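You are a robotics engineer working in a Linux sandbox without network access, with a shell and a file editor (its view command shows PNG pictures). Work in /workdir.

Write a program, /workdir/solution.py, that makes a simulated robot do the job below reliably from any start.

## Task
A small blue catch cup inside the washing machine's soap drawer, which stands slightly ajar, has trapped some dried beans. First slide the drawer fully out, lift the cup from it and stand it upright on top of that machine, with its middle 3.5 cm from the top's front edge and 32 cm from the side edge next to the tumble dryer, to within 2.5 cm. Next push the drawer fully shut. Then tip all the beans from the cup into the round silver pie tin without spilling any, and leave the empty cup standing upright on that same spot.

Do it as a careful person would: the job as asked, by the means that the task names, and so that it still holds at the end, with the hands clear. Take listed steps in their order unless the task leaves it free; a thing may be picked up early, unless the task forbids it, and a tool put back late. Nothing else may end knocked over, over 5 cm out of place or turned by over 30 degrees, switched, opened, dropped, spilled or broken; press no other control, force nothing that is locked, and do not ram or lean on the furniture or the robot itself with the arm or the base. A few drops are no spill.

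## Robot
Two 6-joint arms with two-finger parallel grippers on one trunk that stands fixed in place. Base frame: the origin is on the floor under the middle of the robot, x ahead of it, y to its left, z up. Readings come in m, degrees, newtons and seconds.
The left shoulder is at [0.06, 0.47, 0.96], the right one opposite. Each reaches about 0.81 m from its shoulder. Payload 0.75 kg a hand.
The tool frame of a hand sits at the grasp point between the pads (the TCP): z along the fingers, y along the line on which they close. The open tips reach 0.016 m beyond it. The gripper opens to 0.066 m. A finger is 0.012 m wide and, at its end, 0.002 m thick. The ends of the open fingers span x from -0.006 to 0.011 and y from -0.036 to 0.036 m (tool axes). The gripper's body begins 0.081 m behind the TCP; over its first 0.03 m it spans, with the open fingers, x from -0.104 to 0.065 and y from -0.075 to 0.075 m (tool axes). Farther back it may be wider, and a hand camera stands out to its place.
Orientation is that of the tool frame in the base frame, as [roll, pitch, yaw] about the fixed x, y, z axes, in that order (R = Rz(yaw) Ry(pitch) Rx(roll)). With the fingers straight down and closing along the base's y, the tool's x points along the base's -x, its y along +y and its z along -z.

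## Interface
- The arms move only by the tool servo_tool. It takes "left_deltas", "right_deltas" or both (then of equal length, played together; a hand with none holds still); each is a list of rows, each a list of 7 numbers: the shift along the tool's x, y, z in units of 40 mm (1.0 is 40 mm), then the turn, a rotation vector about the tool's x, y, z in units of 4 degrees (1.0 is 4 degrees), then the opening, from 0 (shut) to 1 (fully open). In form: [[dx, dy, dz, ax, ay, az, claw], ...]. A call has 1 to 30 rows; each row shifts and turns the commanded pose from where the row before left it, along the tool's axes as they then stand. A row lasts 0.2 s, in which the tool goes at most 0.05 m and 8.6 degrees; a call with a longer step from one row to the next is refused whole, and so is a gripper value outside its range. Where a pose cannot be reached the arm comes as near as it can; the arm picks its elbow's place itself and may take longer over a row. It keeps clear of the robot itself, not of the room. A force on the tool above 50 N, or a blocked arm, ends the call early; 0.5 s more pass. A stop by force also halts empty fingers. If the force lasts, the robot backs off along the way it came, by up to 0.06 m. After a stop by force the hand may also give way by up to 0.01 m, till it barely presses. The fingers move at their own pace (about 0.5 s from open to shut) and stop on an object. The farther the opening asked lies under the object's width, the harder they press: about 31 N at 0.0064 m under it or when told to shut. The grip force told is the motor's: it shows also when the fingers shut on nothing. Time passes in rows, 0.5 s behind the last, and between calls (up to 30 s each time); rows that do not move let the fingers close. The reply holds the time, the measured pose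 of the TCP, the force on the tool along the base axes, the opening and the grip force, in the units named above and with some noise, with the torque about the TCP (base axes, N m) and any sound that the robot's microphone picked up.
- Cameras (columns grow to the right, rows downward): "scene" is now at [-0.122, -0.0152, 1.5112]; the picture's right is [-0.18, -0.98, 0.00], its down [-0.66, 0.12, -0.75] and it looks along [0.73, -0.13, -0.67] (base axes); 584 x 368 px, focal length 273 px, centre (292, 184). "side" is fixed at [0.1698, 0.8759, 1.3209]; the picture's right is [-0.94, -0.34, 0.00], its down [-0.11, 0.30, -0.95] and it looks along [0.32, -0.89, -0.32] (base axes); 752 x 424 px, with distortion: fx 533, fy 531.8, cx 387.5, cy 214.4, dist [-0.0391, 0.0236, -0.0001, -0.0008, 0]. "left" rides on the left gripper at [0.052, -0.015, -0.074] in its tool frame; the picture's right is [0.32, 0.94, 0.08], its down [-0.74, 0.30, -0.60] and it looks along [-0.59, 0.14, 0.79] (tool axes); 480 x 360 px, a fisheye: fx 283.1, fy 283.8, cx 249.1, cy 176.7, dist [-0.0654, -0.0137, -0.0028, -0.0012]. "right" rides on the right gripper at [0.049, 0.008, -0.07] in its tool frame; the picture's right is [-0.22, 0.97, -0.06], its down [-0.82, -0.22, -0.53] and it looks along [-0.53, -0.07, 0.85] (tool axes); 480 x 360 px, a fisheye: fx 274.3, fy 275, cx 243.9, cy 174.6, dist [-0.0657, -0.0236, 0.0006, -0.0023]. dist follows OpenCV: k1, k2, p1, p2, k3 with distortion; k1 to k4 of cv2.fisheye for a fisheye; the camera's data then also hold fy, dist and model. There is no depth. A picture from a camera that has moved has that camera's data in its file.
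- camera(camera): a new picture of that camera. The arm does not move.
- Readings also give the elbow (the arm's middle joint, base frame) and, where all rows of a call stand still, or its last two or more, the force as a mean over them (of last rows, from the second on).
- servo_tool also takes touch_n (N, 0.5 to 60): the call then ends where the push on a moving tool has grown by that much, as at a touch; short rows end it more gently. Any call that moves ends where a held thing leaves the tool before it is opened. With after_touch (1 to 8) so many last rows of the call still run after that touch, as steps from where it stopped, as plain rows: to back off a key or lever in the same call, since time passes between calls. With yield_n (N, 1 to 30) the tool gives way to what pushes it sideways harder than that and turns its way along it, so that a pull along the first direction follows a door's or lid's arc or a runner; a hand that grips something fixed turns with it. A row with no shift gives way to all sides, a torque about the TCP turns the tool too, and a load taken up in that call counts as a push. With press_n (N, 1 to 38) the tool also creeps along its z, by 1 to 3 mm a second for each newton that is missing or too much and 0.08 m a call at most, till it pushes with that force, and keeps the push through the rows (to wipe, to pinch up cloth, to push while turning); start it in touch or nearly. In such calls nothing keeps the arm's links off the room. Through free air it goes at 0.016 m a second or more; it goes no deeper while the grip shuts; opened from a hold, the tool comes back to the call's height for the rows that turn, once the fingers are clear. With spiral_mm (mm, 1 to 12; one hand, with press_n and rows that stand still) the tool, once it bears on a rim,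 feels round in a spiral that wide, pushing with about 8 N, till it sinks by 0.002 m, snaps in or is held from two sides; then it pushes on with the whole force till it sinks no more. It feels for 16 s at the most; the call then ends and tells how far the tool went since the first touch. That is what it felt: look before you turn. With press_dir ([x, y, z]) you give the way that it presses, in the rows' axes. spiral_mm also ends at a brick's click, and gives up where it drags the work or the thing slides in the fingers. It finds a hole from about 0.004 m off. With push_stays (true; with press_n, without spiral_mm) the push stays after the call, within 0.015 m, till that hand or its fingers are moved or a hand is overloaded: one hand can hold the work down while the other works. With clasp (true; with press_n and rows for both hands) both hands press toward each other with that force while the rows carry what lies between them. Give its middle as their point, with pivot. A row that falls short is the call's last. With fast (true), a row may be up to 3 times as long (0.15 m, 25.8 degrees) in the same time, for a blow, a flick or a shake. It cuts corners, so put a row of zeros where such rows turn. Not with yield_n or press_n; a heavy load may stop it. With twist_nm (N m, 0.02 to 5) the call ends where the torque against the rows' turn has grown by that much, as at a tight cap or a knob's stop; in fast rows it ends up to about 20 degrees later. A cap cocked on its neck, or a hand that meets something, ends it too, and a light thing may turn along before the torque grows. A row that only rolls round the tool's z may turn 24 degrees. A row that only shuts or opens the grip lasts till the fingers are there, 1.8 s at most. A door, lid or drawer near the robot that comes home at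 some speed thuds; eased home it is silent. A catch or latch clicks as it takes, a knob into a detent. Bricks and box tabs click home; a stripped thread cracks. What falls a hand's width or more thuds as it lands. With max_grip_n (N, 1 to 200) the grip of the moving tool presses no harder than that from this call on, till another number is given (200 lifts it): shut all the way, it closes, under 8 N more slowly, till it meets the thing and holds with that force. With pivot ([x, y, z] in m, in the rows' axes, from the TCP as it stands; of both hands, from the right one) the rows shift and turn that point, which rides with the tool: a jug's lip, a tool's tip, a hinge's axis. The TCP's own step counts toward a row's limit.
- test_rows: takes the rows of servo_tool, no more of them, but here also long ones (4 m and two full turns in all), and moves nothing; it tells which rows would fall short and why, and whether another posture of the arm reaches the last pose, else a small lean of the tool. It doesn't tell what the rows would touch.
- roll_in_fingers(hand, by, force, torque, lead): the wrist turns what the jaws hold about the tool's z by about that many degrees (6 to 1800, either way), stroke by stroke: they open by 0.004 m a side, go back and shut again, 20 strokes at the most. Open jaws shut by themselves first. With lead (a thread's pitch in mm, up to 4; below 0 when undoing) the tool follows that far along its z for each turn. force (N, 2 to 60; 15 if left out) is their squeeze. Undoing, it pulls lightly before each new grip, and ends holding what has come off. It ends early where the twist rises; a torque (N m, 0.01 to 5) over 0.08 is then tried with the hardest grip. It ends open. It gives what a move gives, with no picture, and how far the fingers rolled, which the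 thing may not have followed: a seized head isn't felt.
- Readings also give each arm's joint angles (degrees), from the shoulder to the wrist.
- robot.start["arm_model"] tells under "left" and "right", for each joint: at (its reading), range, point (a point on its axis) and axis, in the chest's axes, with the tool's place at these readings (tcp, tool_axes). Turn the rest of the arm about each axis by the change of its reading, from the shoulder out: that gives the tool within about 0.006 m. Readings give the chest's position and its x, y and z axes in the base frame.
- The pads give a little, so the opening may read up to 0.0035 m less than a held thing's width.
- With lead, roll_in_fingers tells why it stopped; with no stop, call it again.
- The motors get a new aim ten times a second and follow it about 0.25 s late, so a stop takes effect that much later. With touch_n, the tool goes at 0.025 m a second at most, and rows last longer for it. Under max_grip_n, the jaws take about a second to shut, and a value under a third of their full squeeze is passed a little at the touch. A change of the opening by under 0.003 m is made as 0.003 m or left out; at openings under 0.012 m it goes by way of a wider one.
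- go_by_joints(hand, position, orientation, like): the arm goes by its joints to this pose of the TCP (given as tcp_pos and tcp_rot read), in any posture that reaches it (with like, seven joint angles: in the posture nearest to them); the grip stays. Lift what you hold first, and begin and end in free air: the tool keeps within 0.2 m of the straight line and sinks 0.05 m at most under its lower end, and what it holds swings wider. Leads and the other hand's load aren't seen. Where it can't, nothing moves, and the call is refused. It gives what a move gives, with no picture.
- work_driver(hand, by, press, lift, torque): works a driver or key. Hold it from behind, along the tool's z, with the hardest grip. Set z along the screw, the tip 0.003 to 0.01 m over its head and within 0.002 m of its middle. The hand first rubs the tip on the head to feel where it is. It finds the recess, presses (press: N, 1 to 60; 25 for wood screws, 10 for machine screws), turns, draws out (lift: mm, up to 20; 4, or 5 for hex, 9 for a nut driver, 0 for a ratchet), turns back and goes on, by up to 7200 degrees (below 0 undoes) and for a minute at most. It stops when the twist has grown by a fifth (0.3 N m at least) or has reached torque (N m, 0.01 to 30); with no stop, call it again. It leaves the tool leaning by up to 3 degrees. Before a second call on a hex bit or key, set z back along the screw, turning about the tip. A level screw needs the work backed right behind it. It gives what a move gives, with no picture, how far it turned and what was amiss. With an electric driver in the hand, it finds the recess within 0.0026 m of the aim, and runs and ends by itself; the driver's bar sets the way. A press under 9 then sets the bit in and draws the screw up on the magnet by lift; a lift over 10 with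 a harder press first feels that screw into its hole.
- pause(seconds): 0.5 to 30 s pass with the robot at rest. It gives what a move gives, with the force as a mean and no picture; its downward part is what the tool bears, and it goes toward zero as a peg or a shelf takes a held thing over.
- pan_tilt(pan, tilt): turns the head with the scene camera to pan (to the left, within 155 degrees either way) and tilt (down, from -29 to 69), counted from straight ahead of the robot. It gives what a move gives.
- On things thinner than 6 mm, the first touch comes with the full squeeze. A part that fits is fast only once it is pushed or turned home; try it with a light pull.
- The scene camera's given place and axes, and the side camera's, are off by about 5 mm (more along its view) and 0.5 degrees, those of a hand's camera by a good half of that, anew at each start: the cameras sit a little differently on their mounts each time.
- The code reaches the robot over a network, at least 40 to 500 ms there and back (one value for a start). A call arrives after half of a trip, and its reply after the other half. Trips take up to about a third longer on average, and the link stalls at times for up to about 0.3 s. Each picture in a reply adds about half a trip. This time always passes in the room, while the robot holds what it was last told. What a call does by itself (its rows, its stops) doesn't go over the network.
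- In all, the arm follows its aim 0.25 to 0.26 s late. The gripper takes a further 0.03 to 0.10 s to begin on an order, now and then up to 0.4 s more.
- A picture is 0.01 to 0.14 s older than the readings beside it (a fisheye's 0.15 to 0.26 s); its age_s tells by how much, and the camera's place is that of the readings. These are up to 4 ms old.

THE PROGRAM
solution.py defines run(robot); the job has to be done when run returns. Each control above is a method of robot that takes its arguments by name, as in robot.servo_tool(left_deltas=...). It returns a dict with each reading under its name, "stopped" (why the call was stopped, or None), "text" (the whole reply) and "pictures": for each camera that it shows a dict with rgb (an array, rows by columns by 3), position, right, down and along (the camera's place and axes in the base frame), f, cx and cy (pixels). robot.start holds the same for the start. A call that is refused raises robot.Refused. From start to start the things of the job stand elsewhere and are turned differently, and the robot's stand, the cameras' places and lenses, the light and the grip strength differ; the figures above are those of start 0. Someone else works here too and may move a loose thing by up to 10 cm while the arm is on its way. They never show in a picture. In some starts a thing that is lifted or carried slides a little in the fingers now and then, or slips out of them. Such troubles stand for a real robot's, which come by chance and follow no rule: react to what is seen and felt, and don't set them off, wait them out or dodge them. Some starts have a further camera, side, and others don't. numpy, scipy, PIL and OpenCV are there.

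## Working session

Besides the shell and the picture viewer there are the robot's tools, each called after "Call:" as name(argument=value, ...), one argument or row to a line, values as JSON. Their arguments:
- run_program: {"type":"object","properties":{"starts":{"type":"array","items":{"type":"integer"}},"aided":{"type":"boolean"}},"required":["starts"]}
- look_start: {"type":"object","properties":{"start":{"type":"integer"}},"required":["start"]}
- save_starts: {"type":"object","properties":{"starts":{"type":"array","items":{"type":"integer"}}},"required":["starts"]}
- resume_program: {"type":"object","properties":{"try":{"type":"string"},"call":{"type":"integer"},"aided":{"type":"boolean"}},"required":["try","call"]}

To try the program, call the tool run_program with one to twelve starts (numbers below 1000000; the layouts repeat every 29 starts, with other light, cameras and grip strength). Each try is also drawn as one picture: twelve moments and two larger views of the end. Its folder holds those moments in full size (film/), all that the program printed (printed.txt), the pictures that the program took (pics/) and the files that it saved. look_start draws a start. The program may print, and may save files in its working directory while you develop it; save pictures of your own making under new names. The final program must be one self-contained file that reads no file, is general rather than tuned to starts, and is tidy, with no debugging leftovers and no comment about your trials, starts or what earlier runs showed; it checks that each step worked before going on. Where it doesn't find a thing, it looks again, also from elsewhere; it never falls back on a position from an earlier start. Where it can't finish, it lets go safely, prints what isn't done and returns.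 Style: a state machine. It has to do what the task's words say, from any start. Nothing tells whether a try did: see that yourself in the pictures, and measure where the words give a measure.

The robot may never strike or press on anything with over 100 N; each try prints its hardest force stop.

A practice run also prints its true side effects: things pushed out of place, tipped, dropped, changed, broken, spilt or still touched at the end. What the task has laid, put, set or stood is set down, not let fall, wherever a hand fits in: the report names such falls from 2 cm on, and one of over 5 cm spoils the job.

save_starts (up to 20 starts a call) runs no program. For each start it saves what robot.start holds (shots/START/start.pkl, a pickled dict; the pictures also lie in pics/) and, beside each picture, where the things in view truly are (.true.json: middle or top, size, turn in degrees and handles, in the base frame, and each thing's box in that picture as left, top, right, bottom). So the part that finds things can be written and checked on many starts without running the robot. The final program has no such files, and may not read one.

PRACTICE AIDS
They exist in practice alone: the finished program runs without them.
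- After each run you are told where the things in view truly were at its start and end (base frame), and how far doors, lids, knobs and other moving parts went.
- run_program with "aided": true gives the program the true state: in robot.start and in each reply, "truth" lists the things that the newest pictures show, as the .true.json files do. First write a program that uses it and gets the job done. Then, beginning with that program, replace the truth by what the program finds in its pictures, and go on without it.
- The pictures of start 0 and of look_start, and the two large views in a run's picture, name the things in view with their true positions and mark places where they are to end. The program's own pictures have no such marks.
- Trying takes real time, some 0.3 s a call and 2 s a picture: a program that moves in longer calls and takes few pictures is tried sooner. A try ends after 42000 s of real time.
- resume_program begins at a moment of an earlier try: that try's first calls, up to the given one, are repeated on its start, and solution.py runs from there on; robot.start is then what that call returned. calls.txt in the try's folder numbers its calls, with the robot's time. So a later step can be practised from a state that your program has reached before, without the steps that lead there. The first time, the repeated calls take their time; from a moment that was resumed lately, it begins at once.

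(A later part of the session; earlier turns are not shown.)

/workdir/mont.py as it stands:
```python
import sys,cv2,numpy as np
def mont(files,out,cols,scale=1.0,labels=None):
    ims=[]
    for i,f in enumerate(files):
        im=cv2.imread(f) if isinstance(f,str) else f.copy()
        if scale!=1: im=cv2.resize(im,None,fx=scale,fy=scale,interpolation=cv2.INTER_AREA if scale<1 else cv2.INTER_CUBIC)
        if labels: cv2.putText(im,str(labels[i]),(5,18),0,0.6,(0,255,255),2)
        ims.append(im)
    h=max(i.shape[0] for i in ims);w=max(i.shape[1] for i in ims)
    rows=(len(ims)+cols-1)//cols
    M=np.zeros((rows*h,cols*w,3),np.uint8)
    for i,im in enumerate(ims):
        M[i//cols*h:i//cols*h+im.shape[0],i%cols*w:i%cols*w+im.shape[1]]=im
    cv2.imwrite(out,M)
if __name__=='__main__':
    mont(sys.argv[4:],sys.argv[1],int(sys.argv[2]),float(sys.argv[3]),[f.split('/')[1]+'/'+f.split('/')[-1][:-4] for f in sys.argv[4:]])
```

View /workdir/v/a.png

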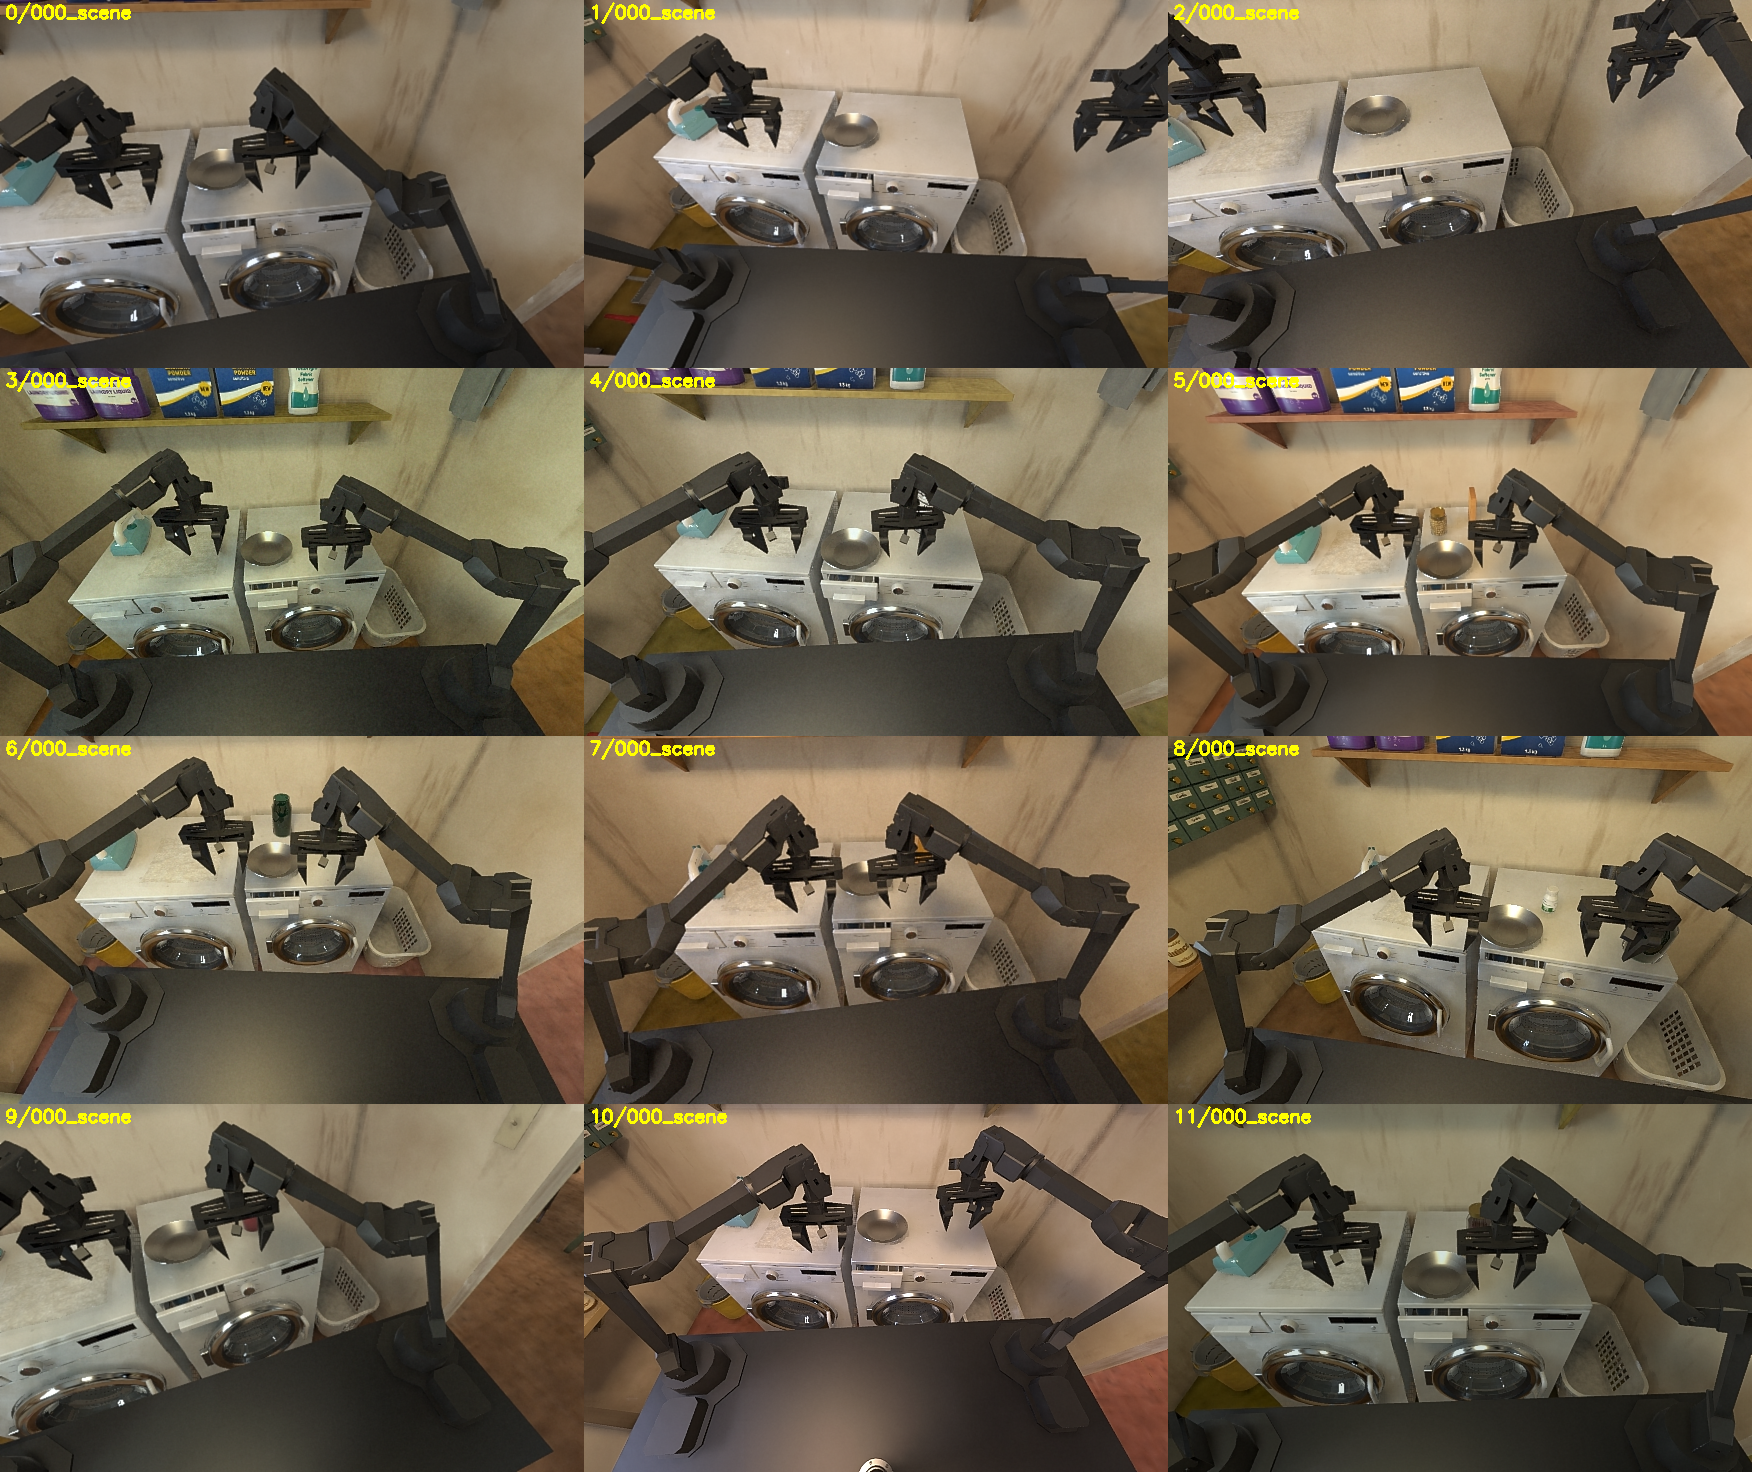

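View /workdir/v/b.png

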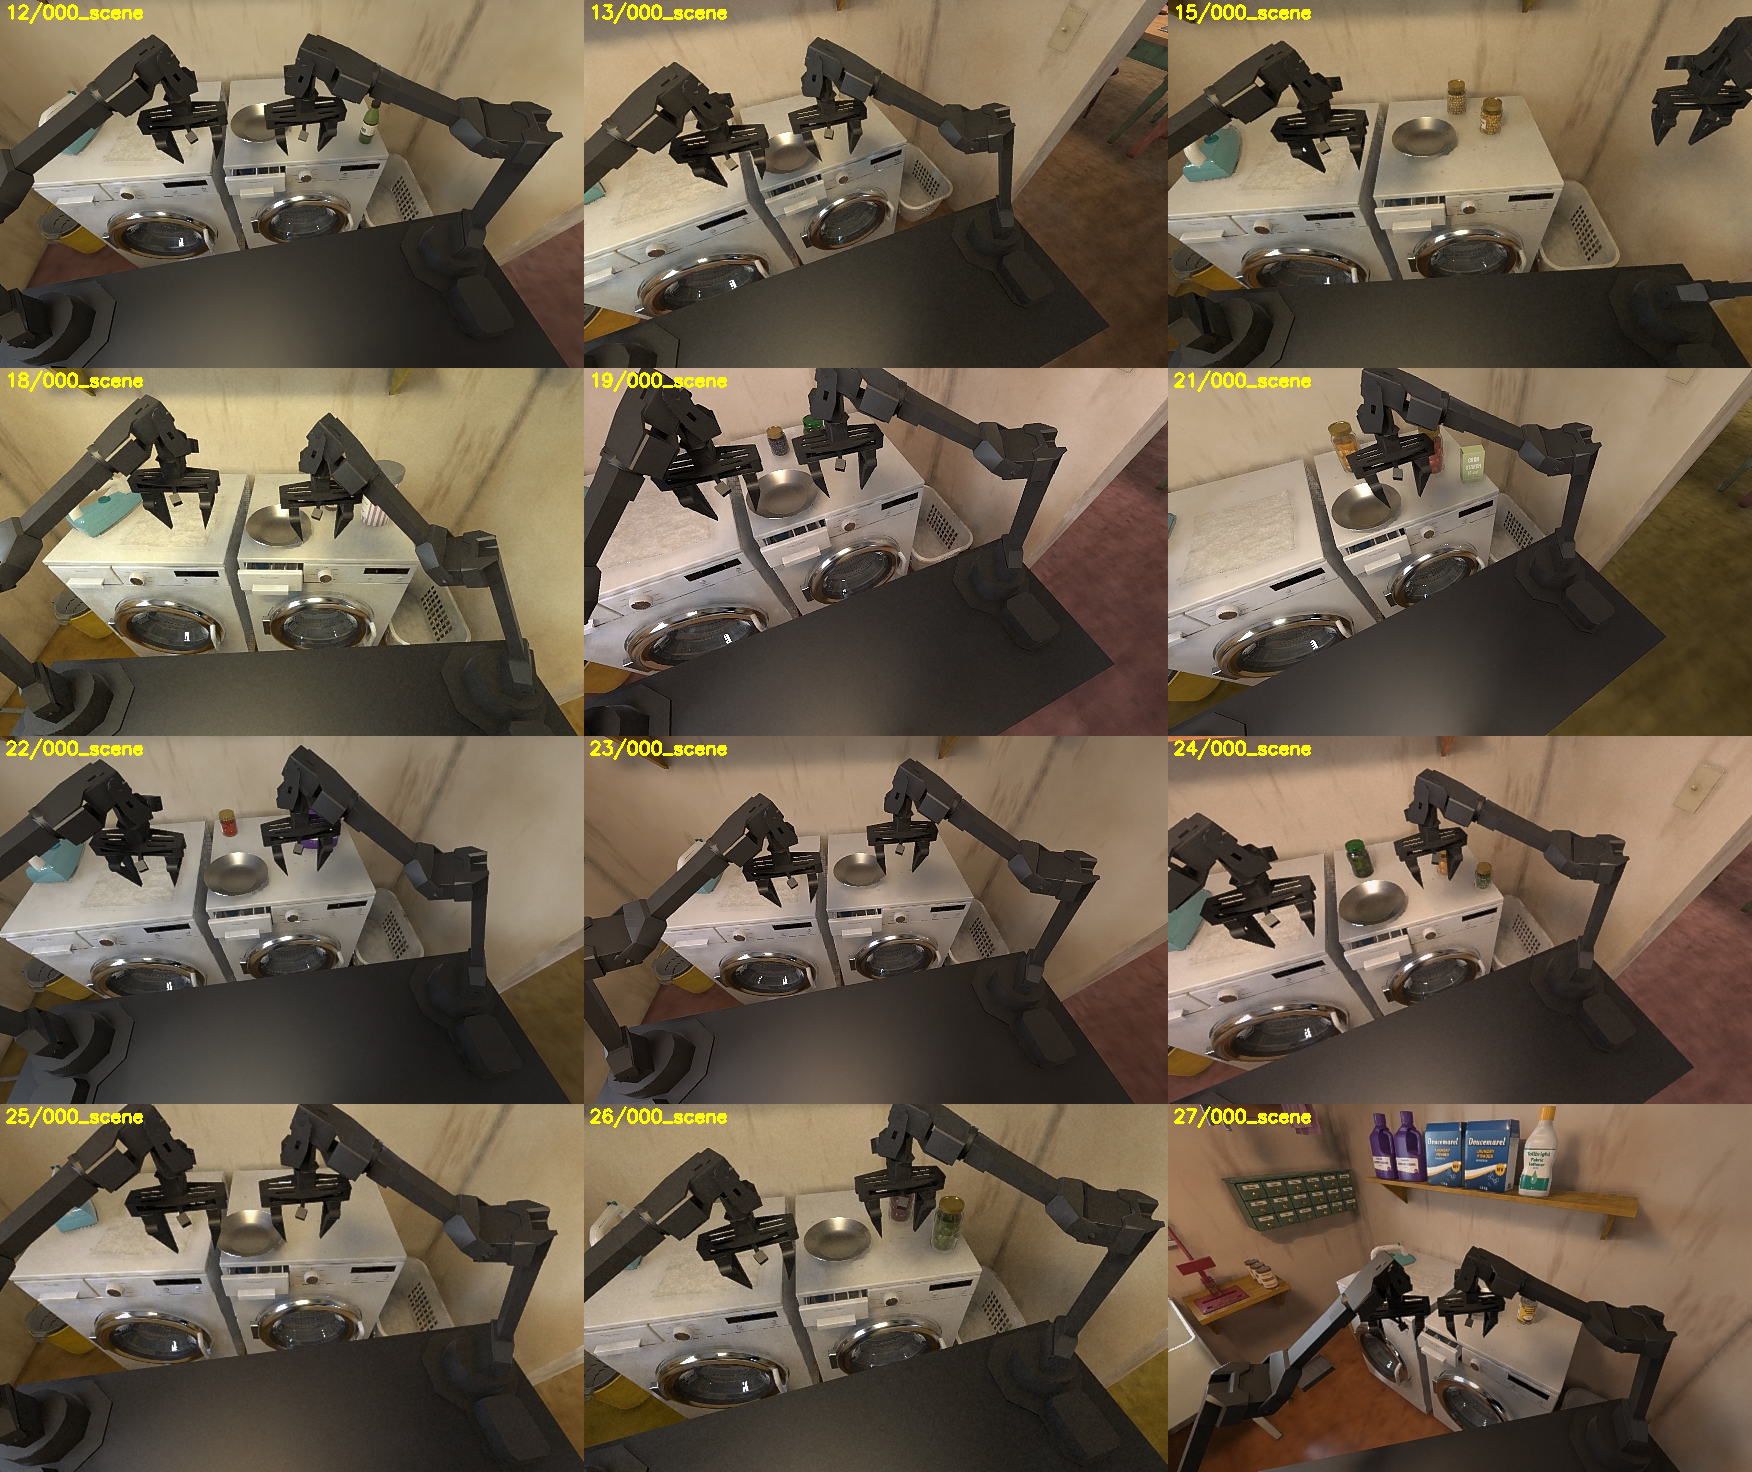

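```bash
cd /workdir && cat > geo.py <<'E'
import json,glob,pickle,numpy as np,cv2
def truth(s):
    T={}
    for f in glob.glob(f'shots/{s}/pics/*.true.json'):
        for t in json.load(open(f))['things']: T[t['name']]=t
    return T
def start(s): return pickle.load(open(f'shots/{s}/start.pkl','rb'))
def project(c,P):
    P=np.atleast_2d(P)-np.array(c['position'])
    x=P@np.array(c['right']);y=P@np.array(c['down']);z=P@np.array(c['along'])
    fy=c.get('fy',c['f'])
    if c.get('model')=='fisheye':
        r=np.hypot(x,y);th=np.arctan2(r,z);k=c['dist']
        td=th*(1+k[0]*th**2+k[1]*th**4+k[2]*th**6+k[3]*th**8)
        a=x/np.maximum(r,1e-9)*td;b=y/np.maximum(r,1e-9)*td
    else:
        a=x/z;b=y/z
        if c.get('model')=='radial':
            k=c['dist'];r2=a*a+b*b;s=1+k[0]*r2+k[1]*r2**2+k[4]*r2**3
            a,b=a*s+2*k[2]*a*b+k[3]*(r2+2*a*a),b*s+k[2]*(r2+2*b*b)+2*k[3]*a*b
    return np.stack([c['cx']+c['f']*a,c['cy']+fy*b],-1)
E
python3 - <<'E'
from geo import *
from mont import mont
ims=[];L=[]
for s in [0,1,2,3,4,5,8,15,19,21,22,27]:
    st=start(s);T=truth(s);c=st['pictures']['side']
    u,v=project(c,T['washing machine soap drawer']['handles'][0])[0].astype(int)
    im=cv2.copyMakeBorder(c['rgb'][...,::-1],200,200,200,200,0)
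    u=np.clip(u,0,750);v=np.clip(v,0,420)
    ims.append(im[v+200-90:v+200+50,u+200-80:u+200+80].copy());L.append(s)
    print(s,c['position'])
mont(ims,'v/a.png',4,2.7,L)
E
```

```text
0 [0.1698 0.8759 1.3209]
1 [-0.2546  0.5065  1.469 ]
2 [-0.0723  1.2243  1.3126]
3 [-0.1632  0.6061  1.3254]
4 [-0.1555  0.6218  1.3517]
5 [-0.2579  0.54    1.2933]
8 [0.1409 0.9751 1.5556]
15 [-0.3816  0.4471  1.3224]
19 [ 0.0445 -1.0771  1.3207]
21 [-0.1012  0.7419  1.2381]
22 [0.1084 1.2114 1.4003]
27 [0.3439 0.7065 1.4076]
```

View /workdir/v/a.png

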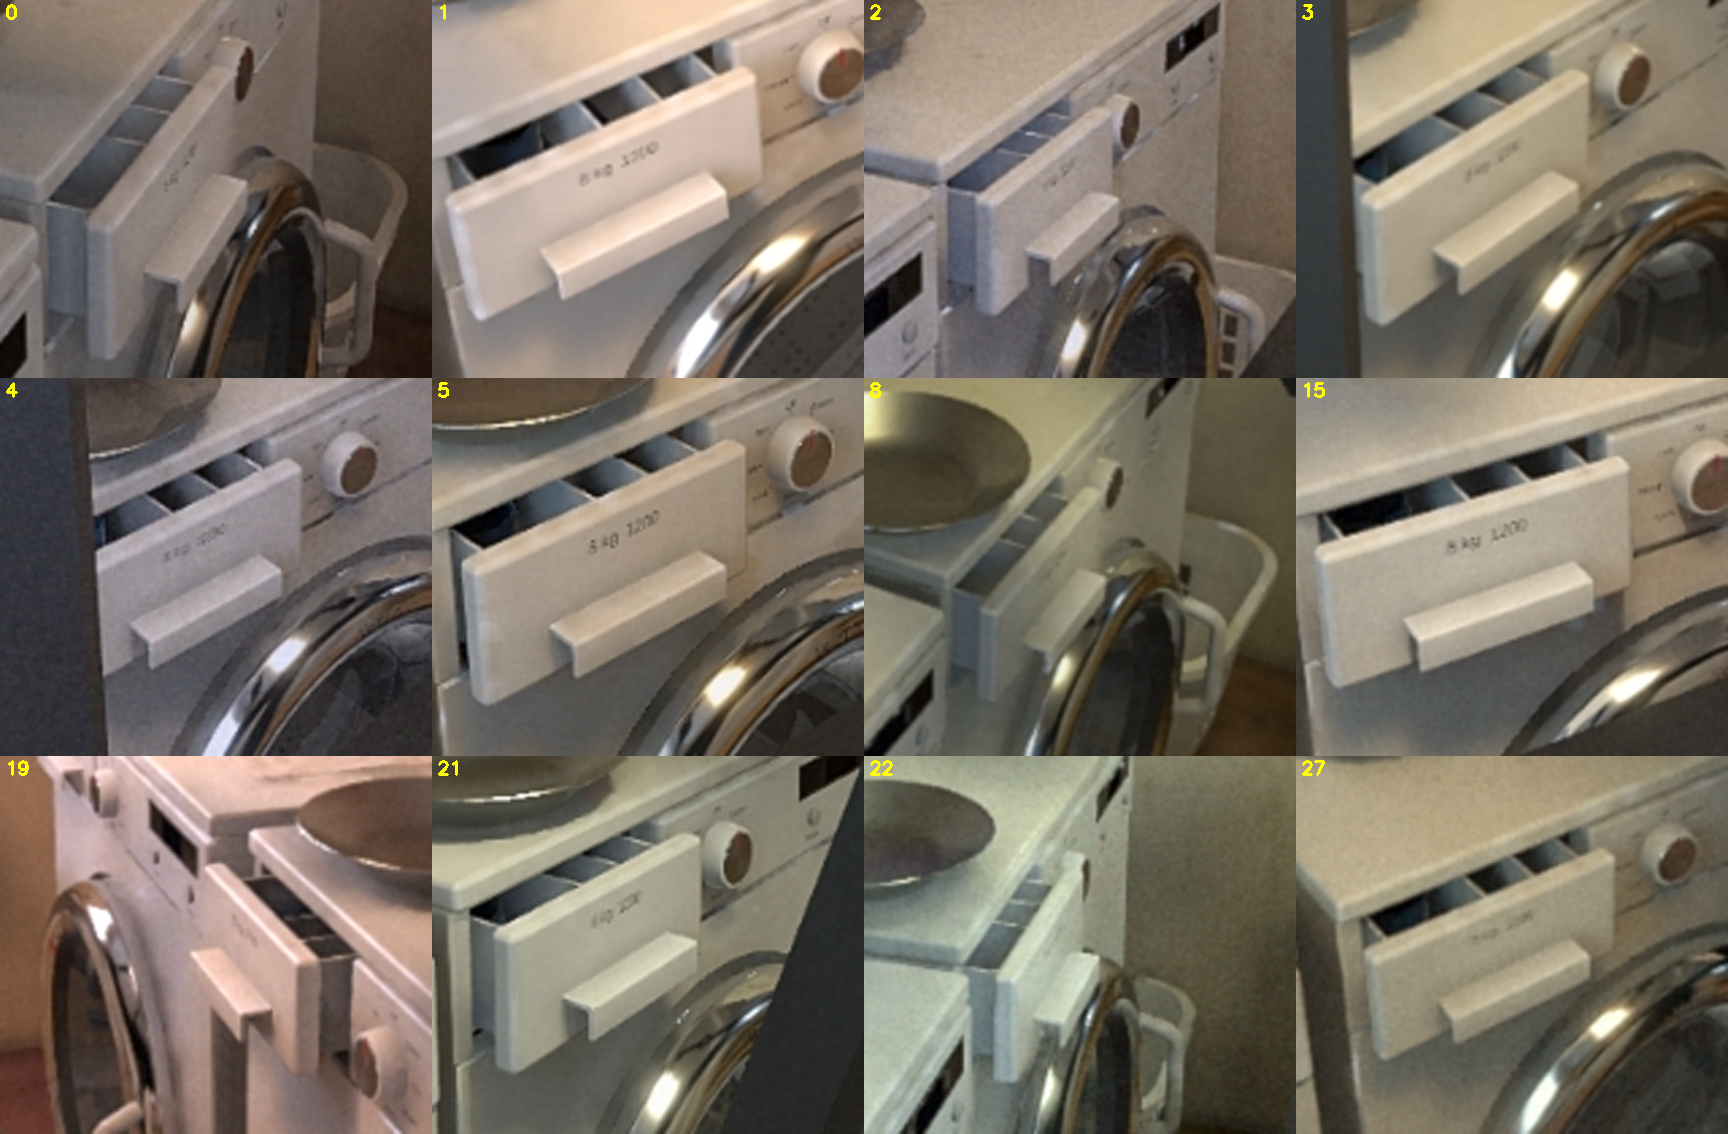

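```bash
cd /workdir && cat > solution.py <<'E'
import numpy as np, pickle
from scipy.spatial.transform import Rotation as Rot
def rpy(r): return Rot.from_euler('xyz',r,degrees=True).as_matrix()
def frame(z,xhint):
    z=np.array(z,float);z/=np.linalg.norm(z);x=np.array(xhint,float);x-=z*(x@z);x/=np.linalg.norm(x)
    return np.stack([x,np.cross(z,x),z],1)
class Arm:
    def __init__(s,robot,side):
        s.robot=robot;s.side=side;s.read(robot.start);s.cp=s.p.copy();s.cR=s.R.copy();s.claw=1.0
    def read(s,r):
        s.r=r;s.p=np.array(r[s.side+'_tcp_pos']);s.R=rpy(r[s.side+'_tcp_rot']);s.f=np.array(r[s.side+'_wrist_force']);s.w=r[s.side+'_width']
    def go(s,p=None,R=None,claw=None,v=0.03,w=6,hold=0,**kw):
        p=s.cp if p is None else np.array(p,float);R=s.cR if R is None else R
        if claw is not None: s.claw=claw
        rv=Rot.from_matrix(s.cR.T@R).as_rotvec()
        n=int(min(30-hold,max(1,np.ceil(np.linalg.norm(p-s.cp)/v),np.ceil(np.degrees(np.linalg.norm(rv))/w))))
        rows=[];d=(p-s.cp)/n;Rc=s.cR
        for i in range(n):
            rows.append([*(Rc.T@d/0.04),*(np.degrees(rv)/n/4),s.claw]);Rc=Rc@Rot.from_rotvec(rv/n).as_matrix()
        rows+=[[0]*6+[s.claw]]*hold
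        r=s.robot.servo_tool(**{s.side+'_deltas':[[float(x) for x in q] for q in rows]},**kw)
        s.read(r);s.cp=p.copy();s.cR=R
        print(s.side,'t',r['t'],'n',n,'err mm',np.round((s.p-p)*1000,1),'deg',np.round(np.degrees(Rot.from_matrix(s.R@R.T).as_rotvec()),1),'F',s.f,'w',s.w,r[s.side+'_finger_force'],'q',r[s.side+'_joint angles'],r['stopped'],list(r['pictures']))
        return r
def run(robot):
    T={t['name']:t for t in robot.start['truth']}
    L=Arm(robot,'left');Rr=Arm(robot,'right')
    D=frame([0,0,-1],[-1,0,0])
    r=L.go([0.3,0.47,1.15],D);print(r['text']);print(list(r))
    L.go();L.go();L.go()
    Rr.go([0.3,-0.47,1.15],D)
    Rr.go();Rr.go()
    r=robot.camera(camera='scene');print(r['text'])
    d=T['washing machine soap drawer'];top=T['washing machine top'];h=np.array(d['handles'][0])
    yaw=np.radians(top['yaw']+90);X=np.array([np.cos(yaw),np.sin(yaw),0]);Z=np.array([0,0,1.]);Y=np.cross(Z,X)
    zt=top['top'][2]
    A=L
    g=h+X*0.035+Y*0.04;g[2]=zt-0.045
    t=np.radians(20);R=frame(-Z*np.cos(t)+X*np.sin(t),Y)
    print(robot.test_rows(left_deltas=[[0,-20,0,0,0,0,1]])['text'])
    A.go(g+Z*0.2-X*0.07,R);robot.camera(camera='left')
    A.go(g-R[:,2]*0.1,R);robot.camera(camera='left')
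    A.go(g-R[:,2]*0.05,R,claw=0.7);robot.camera(camera='left');robot.camera(camera='side')
    A.go(g,R,v=0.01);robot.camera(camera='left');robot.camera(camera='side')
    A.go(claw=0);robot.camera(camera='left')
    for i in range(9):
        A.go(A.cp-X*0.02,v=0.01)
    r=robot.camera(camera='scene');print([t for t in r['truth'] if 'drawer' in t['name'] or 'cup' in t['name']])
    robot.camera(camera='side')
    A.go(claw=0.7)
    A.go(A.cp-R[:,2]*0.08)
    r=robot.camera(camera='scene')
    c=np.array([t for t in r['truth'] if 'cup' in t['name']][0]['centre'])
    t=np.radians(20);R=frame(-Z*np.cos(t)+X*np.sin(t),-X)
    A.go(c-R[:,2]*0.17,R,claw=1);robot.camera(camera='left')
    A.go(c-R[:,2]*0.10,R);robot.camera(camera='left')
    A.go(c-R[:,2]*0.06,R);robot.camera(camera='left');robot.camera(camera='side')
E
```

```text
(no output)
```

Call:
run_program(
  starts=[0],
  aided=true,
)

```text
start 0: the program ran to its end; ended at 40 s after 42 calls; force stops 0; side effects: the hand isn't clear of washer drawer; picture: runs/003_start0/film.png
truly, at the start (base frame, m): washing machine soap drawer middle [0.51, 0.097, 0.784], slid to 0.0408 (shut 0.0, open 0.204); humidity cup middle [0.535, 0.141, 0.78], turned 178.0 degrees; washing machine top top [0.744, -0.103, 0.866], turned -92.0 degrees; pie tin middle [0.674, 0.091, 0.885], turned 115.0 degrees; washing machine program dial middle [0.449, -0.085, 0.791], turned to -0.0 degrees (shut 0.0, open 315.0); tumble dryer start button middle [0.453, 0.303, 0.775], slid to -0.0 (shut 0.0, open 0.002); washing machine power button middle [0.451, -0.244, 0.775], slid to -0.0 (shut 0.0, open 0.002)
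truly, at the end (base frame, m): washing machine soap drawer middle [0.346, 0.104, 0.784], slid to 0.2041 (shut 0.0, open 0.204); humidity cup middle [0.37, 0.147, 0.78], turned 178.0 degrees; washing machine top top [0.744, -0.103, 0.866], turned -92.0 degrees; pie tin middle [0.674, 0.091, 0.885], turned 115.0 degrees; tumble dryer start button middle [0.453, 0.303, 0.775], slid to -0.0 (shut 0.0, open 0.002); washing machine program dial middle [0.449, -0.085, 0.791], turned to -0.0 degrees (shut 0.0, open 315.0); tumble dryer power button middle [0.458, 0.41, 0.775], slid to -0.0 (shut 0.0, open 0.002); tumble dryer program dial middle [0.456, 0.568, 0.791], turned to -0.0 degrees (shut 0.0, open 315.0)
truly, parts that move: washing machine soap drawer slides from 0 (shut) to 204 (open) mm: 40.8 at the start, 39 to 204.1 on the way, 204.1 at the end; washing machine program dial turns from 0 (shut) to 315 (open) degrees: -0 at the start, -0 to -0 on the way, -0 at the end; tumble dryer start button slides from 0 (shut) to 2 (open) mm: -0 at the start, -0 to -0 on the way, -0 at the end; washing machine power button slides from 0 (shut) to 2 (open) mm: -0 at the start, -0 to -0 on the way, -0 at the end; tumble dryer program dial turns from 0 (shut) to 315 (open) degrees: -0 at the start, -0 to -0 on the way, -0 at the end; tumble dryer power button slides from 0 (shut) to 2 (open) mm: -0 at the start, -0 to -0 on the way, -0 at the end; washing machine start button slides from 0 (shut) to 2 (open) mm: -0 at the start, -0 to -0 on the way, -0 at the end; washing machine door turns from 0 (shut) to 130 (open) degrees: 0 at the start, 0 to 0 on the way, 0 at the end
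4] F [-8.7  7.2  7. ] w 0.0298 31.0 q [46.2, 30.8, 0.0, 95.2, -20.6, 41.7, -32.4] None []
left t 21.4 n 2 err mm [ 5.5 -0.1  1.9] deg [ 0.1 -0.3 -0.6] F [ 14.2 -10.4   6. ] w 0.0302 31.8 q [47.4, 29.3, 0.0, 98.0, -22.4, 40.3, -29.6] None []
left t 22.4 n 2 err mm [ 5.8 -0.1  1.7] deg [ 0.2 -0.3 -0.6] F [ 12.8 -10.6   4.3] w 0.0302 30.7 q [49.4, 27.3, 0.0, 101.7, -23.8, 39.4, -26.2] None []
left t 23.4 n 2 err mm [ 6.2 -0.   1.7] deg [ 0.3 -0.3 -0.5] F [12.1 -9.6  4.6] w 0.0302 30.6 q [51.4, 25.5, 0.0, 105.1, -25.1, 38.8, -22.9] None []
left t 24.4 n 2 err mm [6.7 0.1 1.9] deg [ 0.3 -0.3 -0.5] F [ 13.3 -10.5   5.3] w 0.0302 30.9 q [53.6, 23.7, 0.0, 108.2, -26.3, 38.2, -19.6] None []
left t 25.5 n 2 err mm [6.2 0.3 1.8] deg [ 0.3 -0.4 -0.6] F [ 11.1 -10.    5.5] w 0.0304 31.4 q [56.0, 22.0, 0.0, 111.4, -27.6, 37.7, -16.0] None []
left t 26.5 n 2 err mm [6.1 0.2 1.8] deg [ 0.4 -0.4 -0.5] F [11.9 -9.6  5.5] w 0.0304 31.3 q [58.5, 20.5, 0.0, 114.1, -28.8, 37.6, -12.4] None []
left t 27.5 n 2 err mm [6.1 0.2 1.4] deg [ 0.4 -0.4 -0.5] F [ 11.  -11.2   4.2] w 0.0304 31.0 q [61.1, 19.0, 0.0, 116.7, -29.7, 37.5, -8.9] None []
left t 28.5 n 2 err mm [7.5 0.6 1.6] deg [ 0.4 -0.5 -0.6] F [10.8 -8.6  4.2] w 0.0304 30.7 q [63.7, 17.7, 0.0, 118.9, -30.6, 37.6, -5.5] None []
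left t 29.6 n 2 err mm [9.2 0.6 1.5] deg [ 0.4 -0.7 -0.6] F [ 14.4 -12.2   0.4] w 0.0307 30.9 q [66.4, 16.6, 0.0, 120.9, -31.5, 37.8, -2.0] None []
[{'name': 'washing machine soap drawer', 'centre': [0.346, 0.104, 0.784], 'handles': [[0.239, 0.113, 0.765]], 'moves': 'slides', 'axis': [-1.0, 0.04, 0.0], 'now': 0.2041, 'shut_open': [0.0, 0.204]}, {'name': 'humidity cup', 'centre': [0.37, 0.147, 0.78], 'size': [0.057, 0.054, 0.051], 'yaw': 178.0, 'tilt': 0, 'foot_top_z': [0.755, 0.806]}]
left t 31.8 n 1 err mm [9.3 0.7 1.4] deg [ 0.4 -0.7 -0.6] F [-0.2 -2.5  0.2] w 0.0466 0.0 q [66.4, 16.6, 0.0, 120.9, -31.5, 37.7, -2.0] None []
left t 33.0 n 3 err mm [  1.1   3.5 -10.2] deg [1.5 0.1 0.1] F [-0.2 -0.2 -9.8] w 0.0466 0.1 q [71.6, 6.4, 0.0, 119.9, -24.9, 50.8, -5.3] None []
left t 36.8 n 15 err mm [-1.6  0.5  1.5] deg [-0.  -0.3 -0.8] F [-6.7 12.5 -2.2] w 0.0655 0.0 q [60.3, 6.2, 0.0, 108.0, -20.5, 56.3, 67.5] None []
left t 38.2 n 3 err mm [-0.1 -3.2  6.6] deg [-0.5 -0.3 -0.2] F [ 0.4 -2.7  5.3] w 0.0655 0.1 q [57.2, 14.5, 0.0, 109.5, -22.7, 46.0, 69.4] None []
left t 39.4 n 2 err mm [ 0.4 -2.7  6.7] deg [-0.5 -0.2 -0.3] F [ 0.4 -2.8  6.2] w 0.0655 0.0 q [55.4, 20.0, 0.0, 109.6, -24.9, 40.4, 70.9] None []
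```

```bash
cd /workdir; ls runs/003_start0 runs/003_start0/pics runs/003_start0/film; head -70 runs/003_start0/printed.txt | cut -c1-330; head -5 runs/003_start0/calls.txt | cut -c1-200
```

```text
runs/003_start0:
calls.txt
film
film.png
pics
printed.txt
solution.py

runs/003_start0/film:
00_0s.png
01_8s.png
02_10s.png
03_10s.png
04_16s.png
05_21s.png
06_26s.png
07_30s.png
08_33s.png
09_33s.png
10_38s.png
11_40s.png

runs/003_start0/pics:
000_left.json
000_left.png
000_right.json
000_right.png
000_scene.json
000_scene.png
000_side.json
000_side.png
009_scene.json
009_scene.png
012_left.json
012_left.png
015_left.json
015_left.png
017_left.json
017_left.png
018_side.json
018_side.png
020_left.json
020_left.png
021_side.json
021_side.png
023_left.json
023_left.png
035_scene.json
035_scene.png
036_side.json
036_side.png
039_scene.json
039_scene.png
041_left.json
041_left.png
044_left.json
044_left.png
046_left.json
046_left.png
047_side.json
047_side.png
left t 2.4 n 9 err mm [ 5.3  0.  -2.8] deg [-0.5  0.6 -0.1] F [12.3 -0.2  7.3] w 0.0659 0.0 q [-0.3, -18.9, 0.0, 92.6, 0.5, 106.9, -0.3] None []
t: 2.4
left_tcp_pos: [0.3053, 0.47, 1.1472]
left_tcp_rot: [-179.5, -0.6, 179.9]
left_wrist_force: [12.3, -0.2, 7.3]
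left_wrist_torque: [0.1, -0.39, 0.06]
left_width: 0.0659
left_finger_force: 0.0
left_joint angles: [-0.3, -18.9, 0.0, 92.6, 0.5, 106.9, -0.3]
left_elbow: [0.019, 0.47, 1.2631]
right_tcp_pos: [0.2822, -0.069, 1.1524]
right_tcp_rot: [-179.8, 0.0, -180.0]
right_wrist_force: [-10.5, -19.7, -15.3]
right_wrist_torque: [0.77, -0.32, 0.03]
right_width: 0.0659
right_finger_force: 0.0
right_joint angles: [61.0, 33.5, 0.0, 20.9, 0.0, 125.8, 61.0]
right_elbow: [0.1642, -0.282, 1.1771]
left joints allow a turn about the tool's z of: [170.0, -170.0]
chest position: [-0.0001, 0.0, 0.96]
chest axes: [[1.0, 0.0, 0.0], [0.0, 1.0, 0.0], [0.0, 0.0, 1.0]]
head pan, tilt: [-10.2, 41.8]
['stopped', 'text', 't', 'left_tcp_pos', 'left_tcp_rot', 'left_wrist_force', 'left_wrist_torque', 'left_width', 'left_finger_force', 'left_joint angles', 'left_elbow', 'right_tcp_pos', 'right_tcp_rot', 'right_wrist_force', 'right_wrist_torque', 'right_width', 'right_finger_force', 'right_joint angles', 'right_elbow', "left joint
left t 3.2 n 1 err mm [ 5.3  0.7 -2.7] deg [-0.5  0.6  0. ] F [12.5 -1.4  8.3] w 0.0659 0.1 q [-0.6, -18.9, 0.0, 92.6, 0.5, 106.9, -0.4] None []
left t 4.1 n 1 err mm [ 5.3  0.7 -2.7] deg [-0.5  0.6  0. ] F [12.2 -0.6  7.5] w 0.0659 0.0 q [-0.6, -18.9, 0.0, 92.6, 0.5, 106.9, -0.4] None []
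left t 4.9 n 1 err mm [ 5.3  0.7 -2.7] deg [-0.5  0.6  0. ] F [12.2 -0.4  7.3] w 0.0659 0.0 q [-0.6, -18.9, 0.0, 92.6, 0.5, 106.9, -0.4] None []
right t 8.3 n 14 err mm [ 3.8 -0.6 -4.5] deg [0.9 0.5 0.1] F [11.7  0.5  7. ] w 0.0659 0.0 q [-0.8, -19.3, 0.0, 93.3, 0.9, 106.5, -0.7] None []
right t 9.1 n 1 err mm [ 3.4 -1.6 -4.5] deg [ 1.1  0.6 -0.1] F [13.3  0.6  8.5] w 0.0659 0.1 q [-1.3, -19.3, 0.0, 93.4, 1.2, 106.5, -0.9] None []
right t 10.0 n 1 err mm [ 3.4 -1.6 -4.5] deg [ 1.1  0.6 -0.1] F [12.7  2.   8.1] w 0.0659 0.1 q [-1.3, -19.3, 0.0, 93.4, 1.2, 106.5, -0.9] None []
taken
left hand would fall short: row 1 (row 1: joint 5 at its end (1 is at the shoulder); short by 0.406 m and 0.0 degrees; no clear posture reaches the last pose from here)
left t 14.1 n 16 err mm [-2.6  4.1  0.7] deg [-0.2  0.4  0.7] F [-8.7 11.5 -3.8] w 0.0659 0.1 q [52.9, 7.8, 0.0, 89.7, -16.1, 70.6, -34.7] None []
left t 15.7 n 4 err mm [-1.1 -1.8  6.6] deg [-0.5 -0.1 -0.2] F [ 0.9 -2.6  6.6] w 0.0659 0.1 q [49.4, 17.7, 0.0, 95.6, -17.9, 53.8, -33.7] None []
left t 16.8 n 2 err mm [-0.4 -1.9  5.8] deg [-0.2 -0.1 -0.4] F [ 0.5 -2.8  5.5] w 0.046 0.0 q [47.8, 23.9, 0.0, 95.8, -19.3, 47.5, -33.0] None []
left t 18.8 n 5 err mm [-3.3  0.6  2.5] deg [ 0.3  0.4 -0.3] F [-10.4  10.9   4.4] w 0.046 0.0 q [46.3, 30.7, 0.0, 95.2, -20.8, 41.8, -32.1] None []
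left t 20.2 n 1 err mm [-2.5  0.4  1.8] deg [ 0.2  0.5 -0.4] F [-8.7  7.2  7. ] w 0.0298 31.0 q [46.2, 30.8, 0.0, 95.2, -20.6, 41.7, -32.4] None []
left t 21.4 n 2 err mm [ 5.5 -0.1  1.9] deg [ 0.1 -0.3 -0.6] F [ 14.2 -10.4   6. ] w 0.0302 31.8 q [47.4, 29.3, 0.0, 98.0, -22.4, 40.3, -29.6] None []
left t 22.4 n 2 err mm [ 5.8 -0.1  1.7] deg [ 0.2 -0.3 -0.6] F [ 12.8 -10.6   4.3] w 0.0302 30.7 q [49.4, 27.3, 0.0, 101.7, -23.8, 39.4, -26.2] None []
left t 23.4 n 2 err mm [ 6.2 -0.   1.7] deg [ 0.3 -0.3 -0.5] F [12.1 -9.6  4.6] w 0.0302 30.6 q [51.4, 25.5, 0.0, 105.1, -25.1, 38.8, -22.9] None []
left t 24.4 n 2 err mm [6.7 0.1 1.9] deg [ 0.3 -0.3 -0.5] F [ 13.3 -10.5   5.3] w 0.0302 30.9 q [53.6, 23.7, 0.0, 108.2, -26.3, 38.2, -19.6] None []
left t 25.5 n 2 err mm [6.2 0.3 1.8] deg [ 0.3 -0.4 -0.6] F [ 11.1 -10.    5.5] w 0.0304 31.4 q [56.0, 22.0, 0.0, 111.4, -27.6, 37.7, -16.0] None []
left t 26.5 n 2 err mm [6.1 0.2 1.8] deg [ 0.4 -0.4 -0.5] F [11.9 -9.6  5.5] w 0.0304 31.3 q [58.5, 20.5, 0.0, 114.1, -28.8, 37.6, -12.4] None []
left t 27.5 n 2 err mm [6.1 0.2 1.4] deg [ 0.4 -0.4 -0.5] F [ 11.  -11.2   4.2] w 0.0304 31.0 q [61.1, 19.0, 0.0, 116.7, -29.7, 37.5, -8.9] None []
left t 28.5 n 2 err mm [7.5 0.6 1.6] deg [ 0.4 -0.5 -0.6] F [10.8 -8.6  4.2] w 0.0304 30.7 q [63.7, 17.7, 0.0, 118.9, -30.6, 37.6, -5.5] None []
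left t 29.6 n 2 err mm [9.2 0.6 1.5] deg [ 0.4 -0.7 -0.6] F [ 14.4 -12.2   0.4] w 0.0307 30.9 q [66.4, 16.6, 0.0, 120.9, -31.5, 37.8, -2.0] None []
[{'name': 'washing machine soap drawer', 'centre': [0.346, 0.104, 0.784], 'handles': [[0.239, 0.113, 0.765]], 'moves': 'slides', 'axis': [-1.0, 0.04, 0.0], 'now': 0.2041, 'shut_open': [0.0, 0.204]}, {'name': 'humidity cup', 'centre': [0.37, 0.147, 0.78], 'size': [0.057, 0.054, 0.051], 'yaw': 178.0, 'tilt': 0, 'foot_top_z': [0.75
left t 31.8 n 1 err mm [9.3 0.7 1.4] deg [ 0.4 -0.7 -0.6] F [-0.2 -2.5  0.2] w 0.0466 0.0 q [66.4, 16.6, 0.0, 120.9, -31.5, 37.7, -2.0] None []
left t 33.0 n 3 err mm [  1.1   3.5 -10.2] deg [1.5 0.1 0.1] F [-0.2 -0.2 -9.8] w 0.0466 0.1 q [71.6, 6.4, 0.0, 119.9, -24.9, 50.8, -5.3] None []
left t 36.8 n 15 err mm [-1.6  0.5  1.5] deg [-0.  -0.3 -0.8] F [-6.7 12.5 -2.2] w 0.0655 0.0 q [60.3, 6.2, 0.0, 108.0, -20.5, 56.3, 67.5] None []
left t 38.2 n 3 err mm [-0.1 -3.2  6.6] deg [-0.5 -0.3 -0.2] F [ 0.4 -2.7  5.3] w 0.0655 0.1 q [57.2, 14.5, 0.0, 109.5, -22.7, 46.0, 69.4] None []
left t 39.4 n 2 err mm [ 0.4 -2.7  6.7] deg [-0.5 -0.2 -0.3] F [ 0.4 -2.8  6.2] w 0.0655 0.0 q [55.4, 20.0, 0.0, 109.6, -24.9, 40.4, 70.9] None []
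1 2.4 s servo_tool
2 3.2 s servo_tool
3 4.1 s servo_tool
4 4.9 s servo_tool
5 8.3 s servo_tool
```

View /workdir/runs/003_start0/film.png

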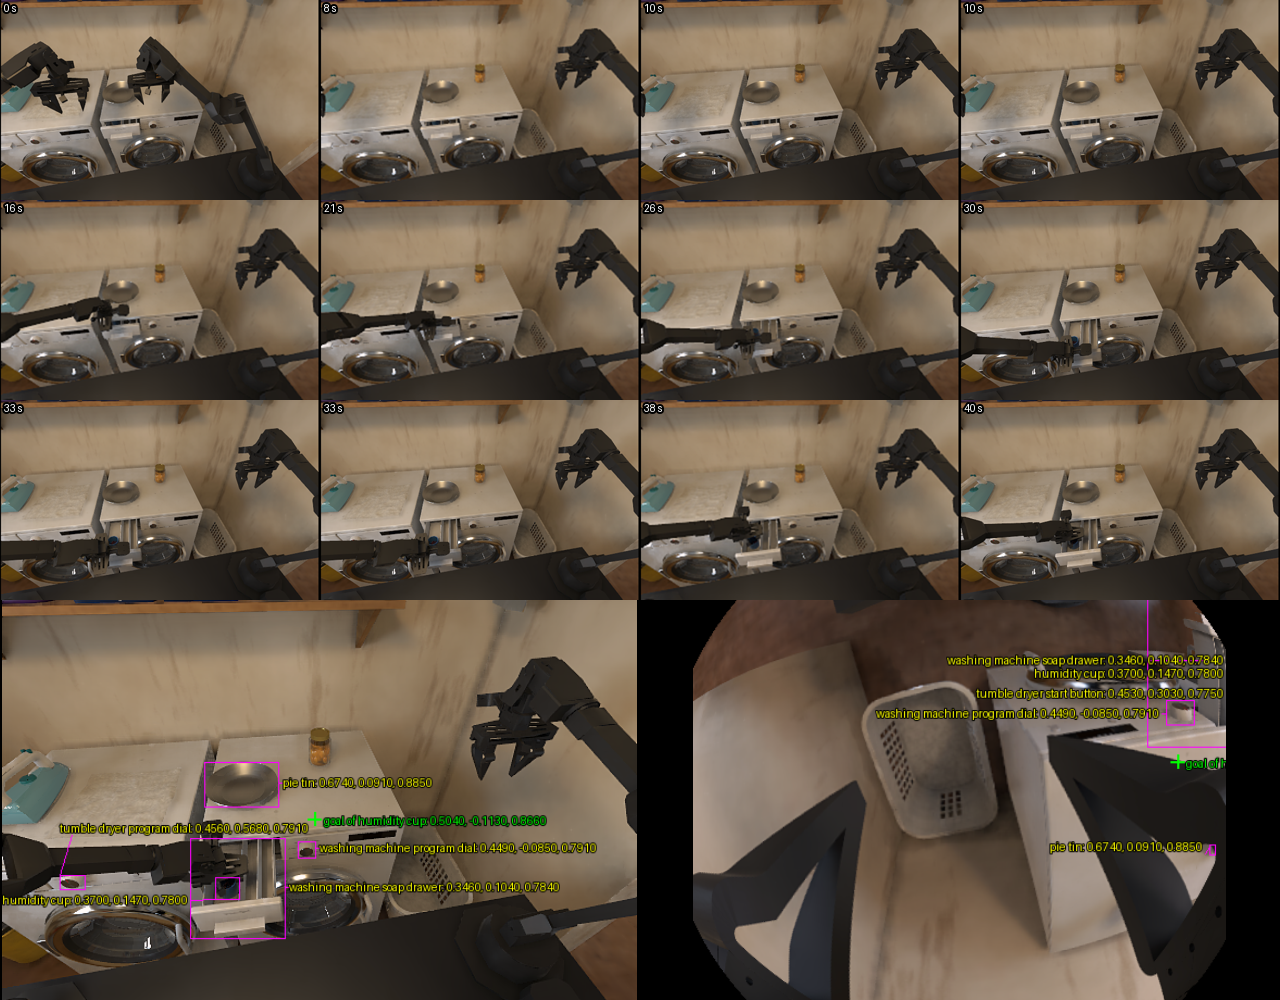

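```bash
cd /workdir && P=runs/003_start0/pics; python3 mont.py v/a.png 3 1.2 $P/012_left.png $P/015_left.png $P/017_left.png $P/020_left.png $P/023_left.png $P/041_left.png $P/044_left.png $P/046_left.png; python3 - <<'E'
from mont import *
P='runs/003_start0/pics/'
mont([cv2.imread(P+f)[80:424,300:700] for f in ['021_side.png','036_side.png','047_side.png']],'v/b.png',3,1.4)
E
```

```text
(no output)
```

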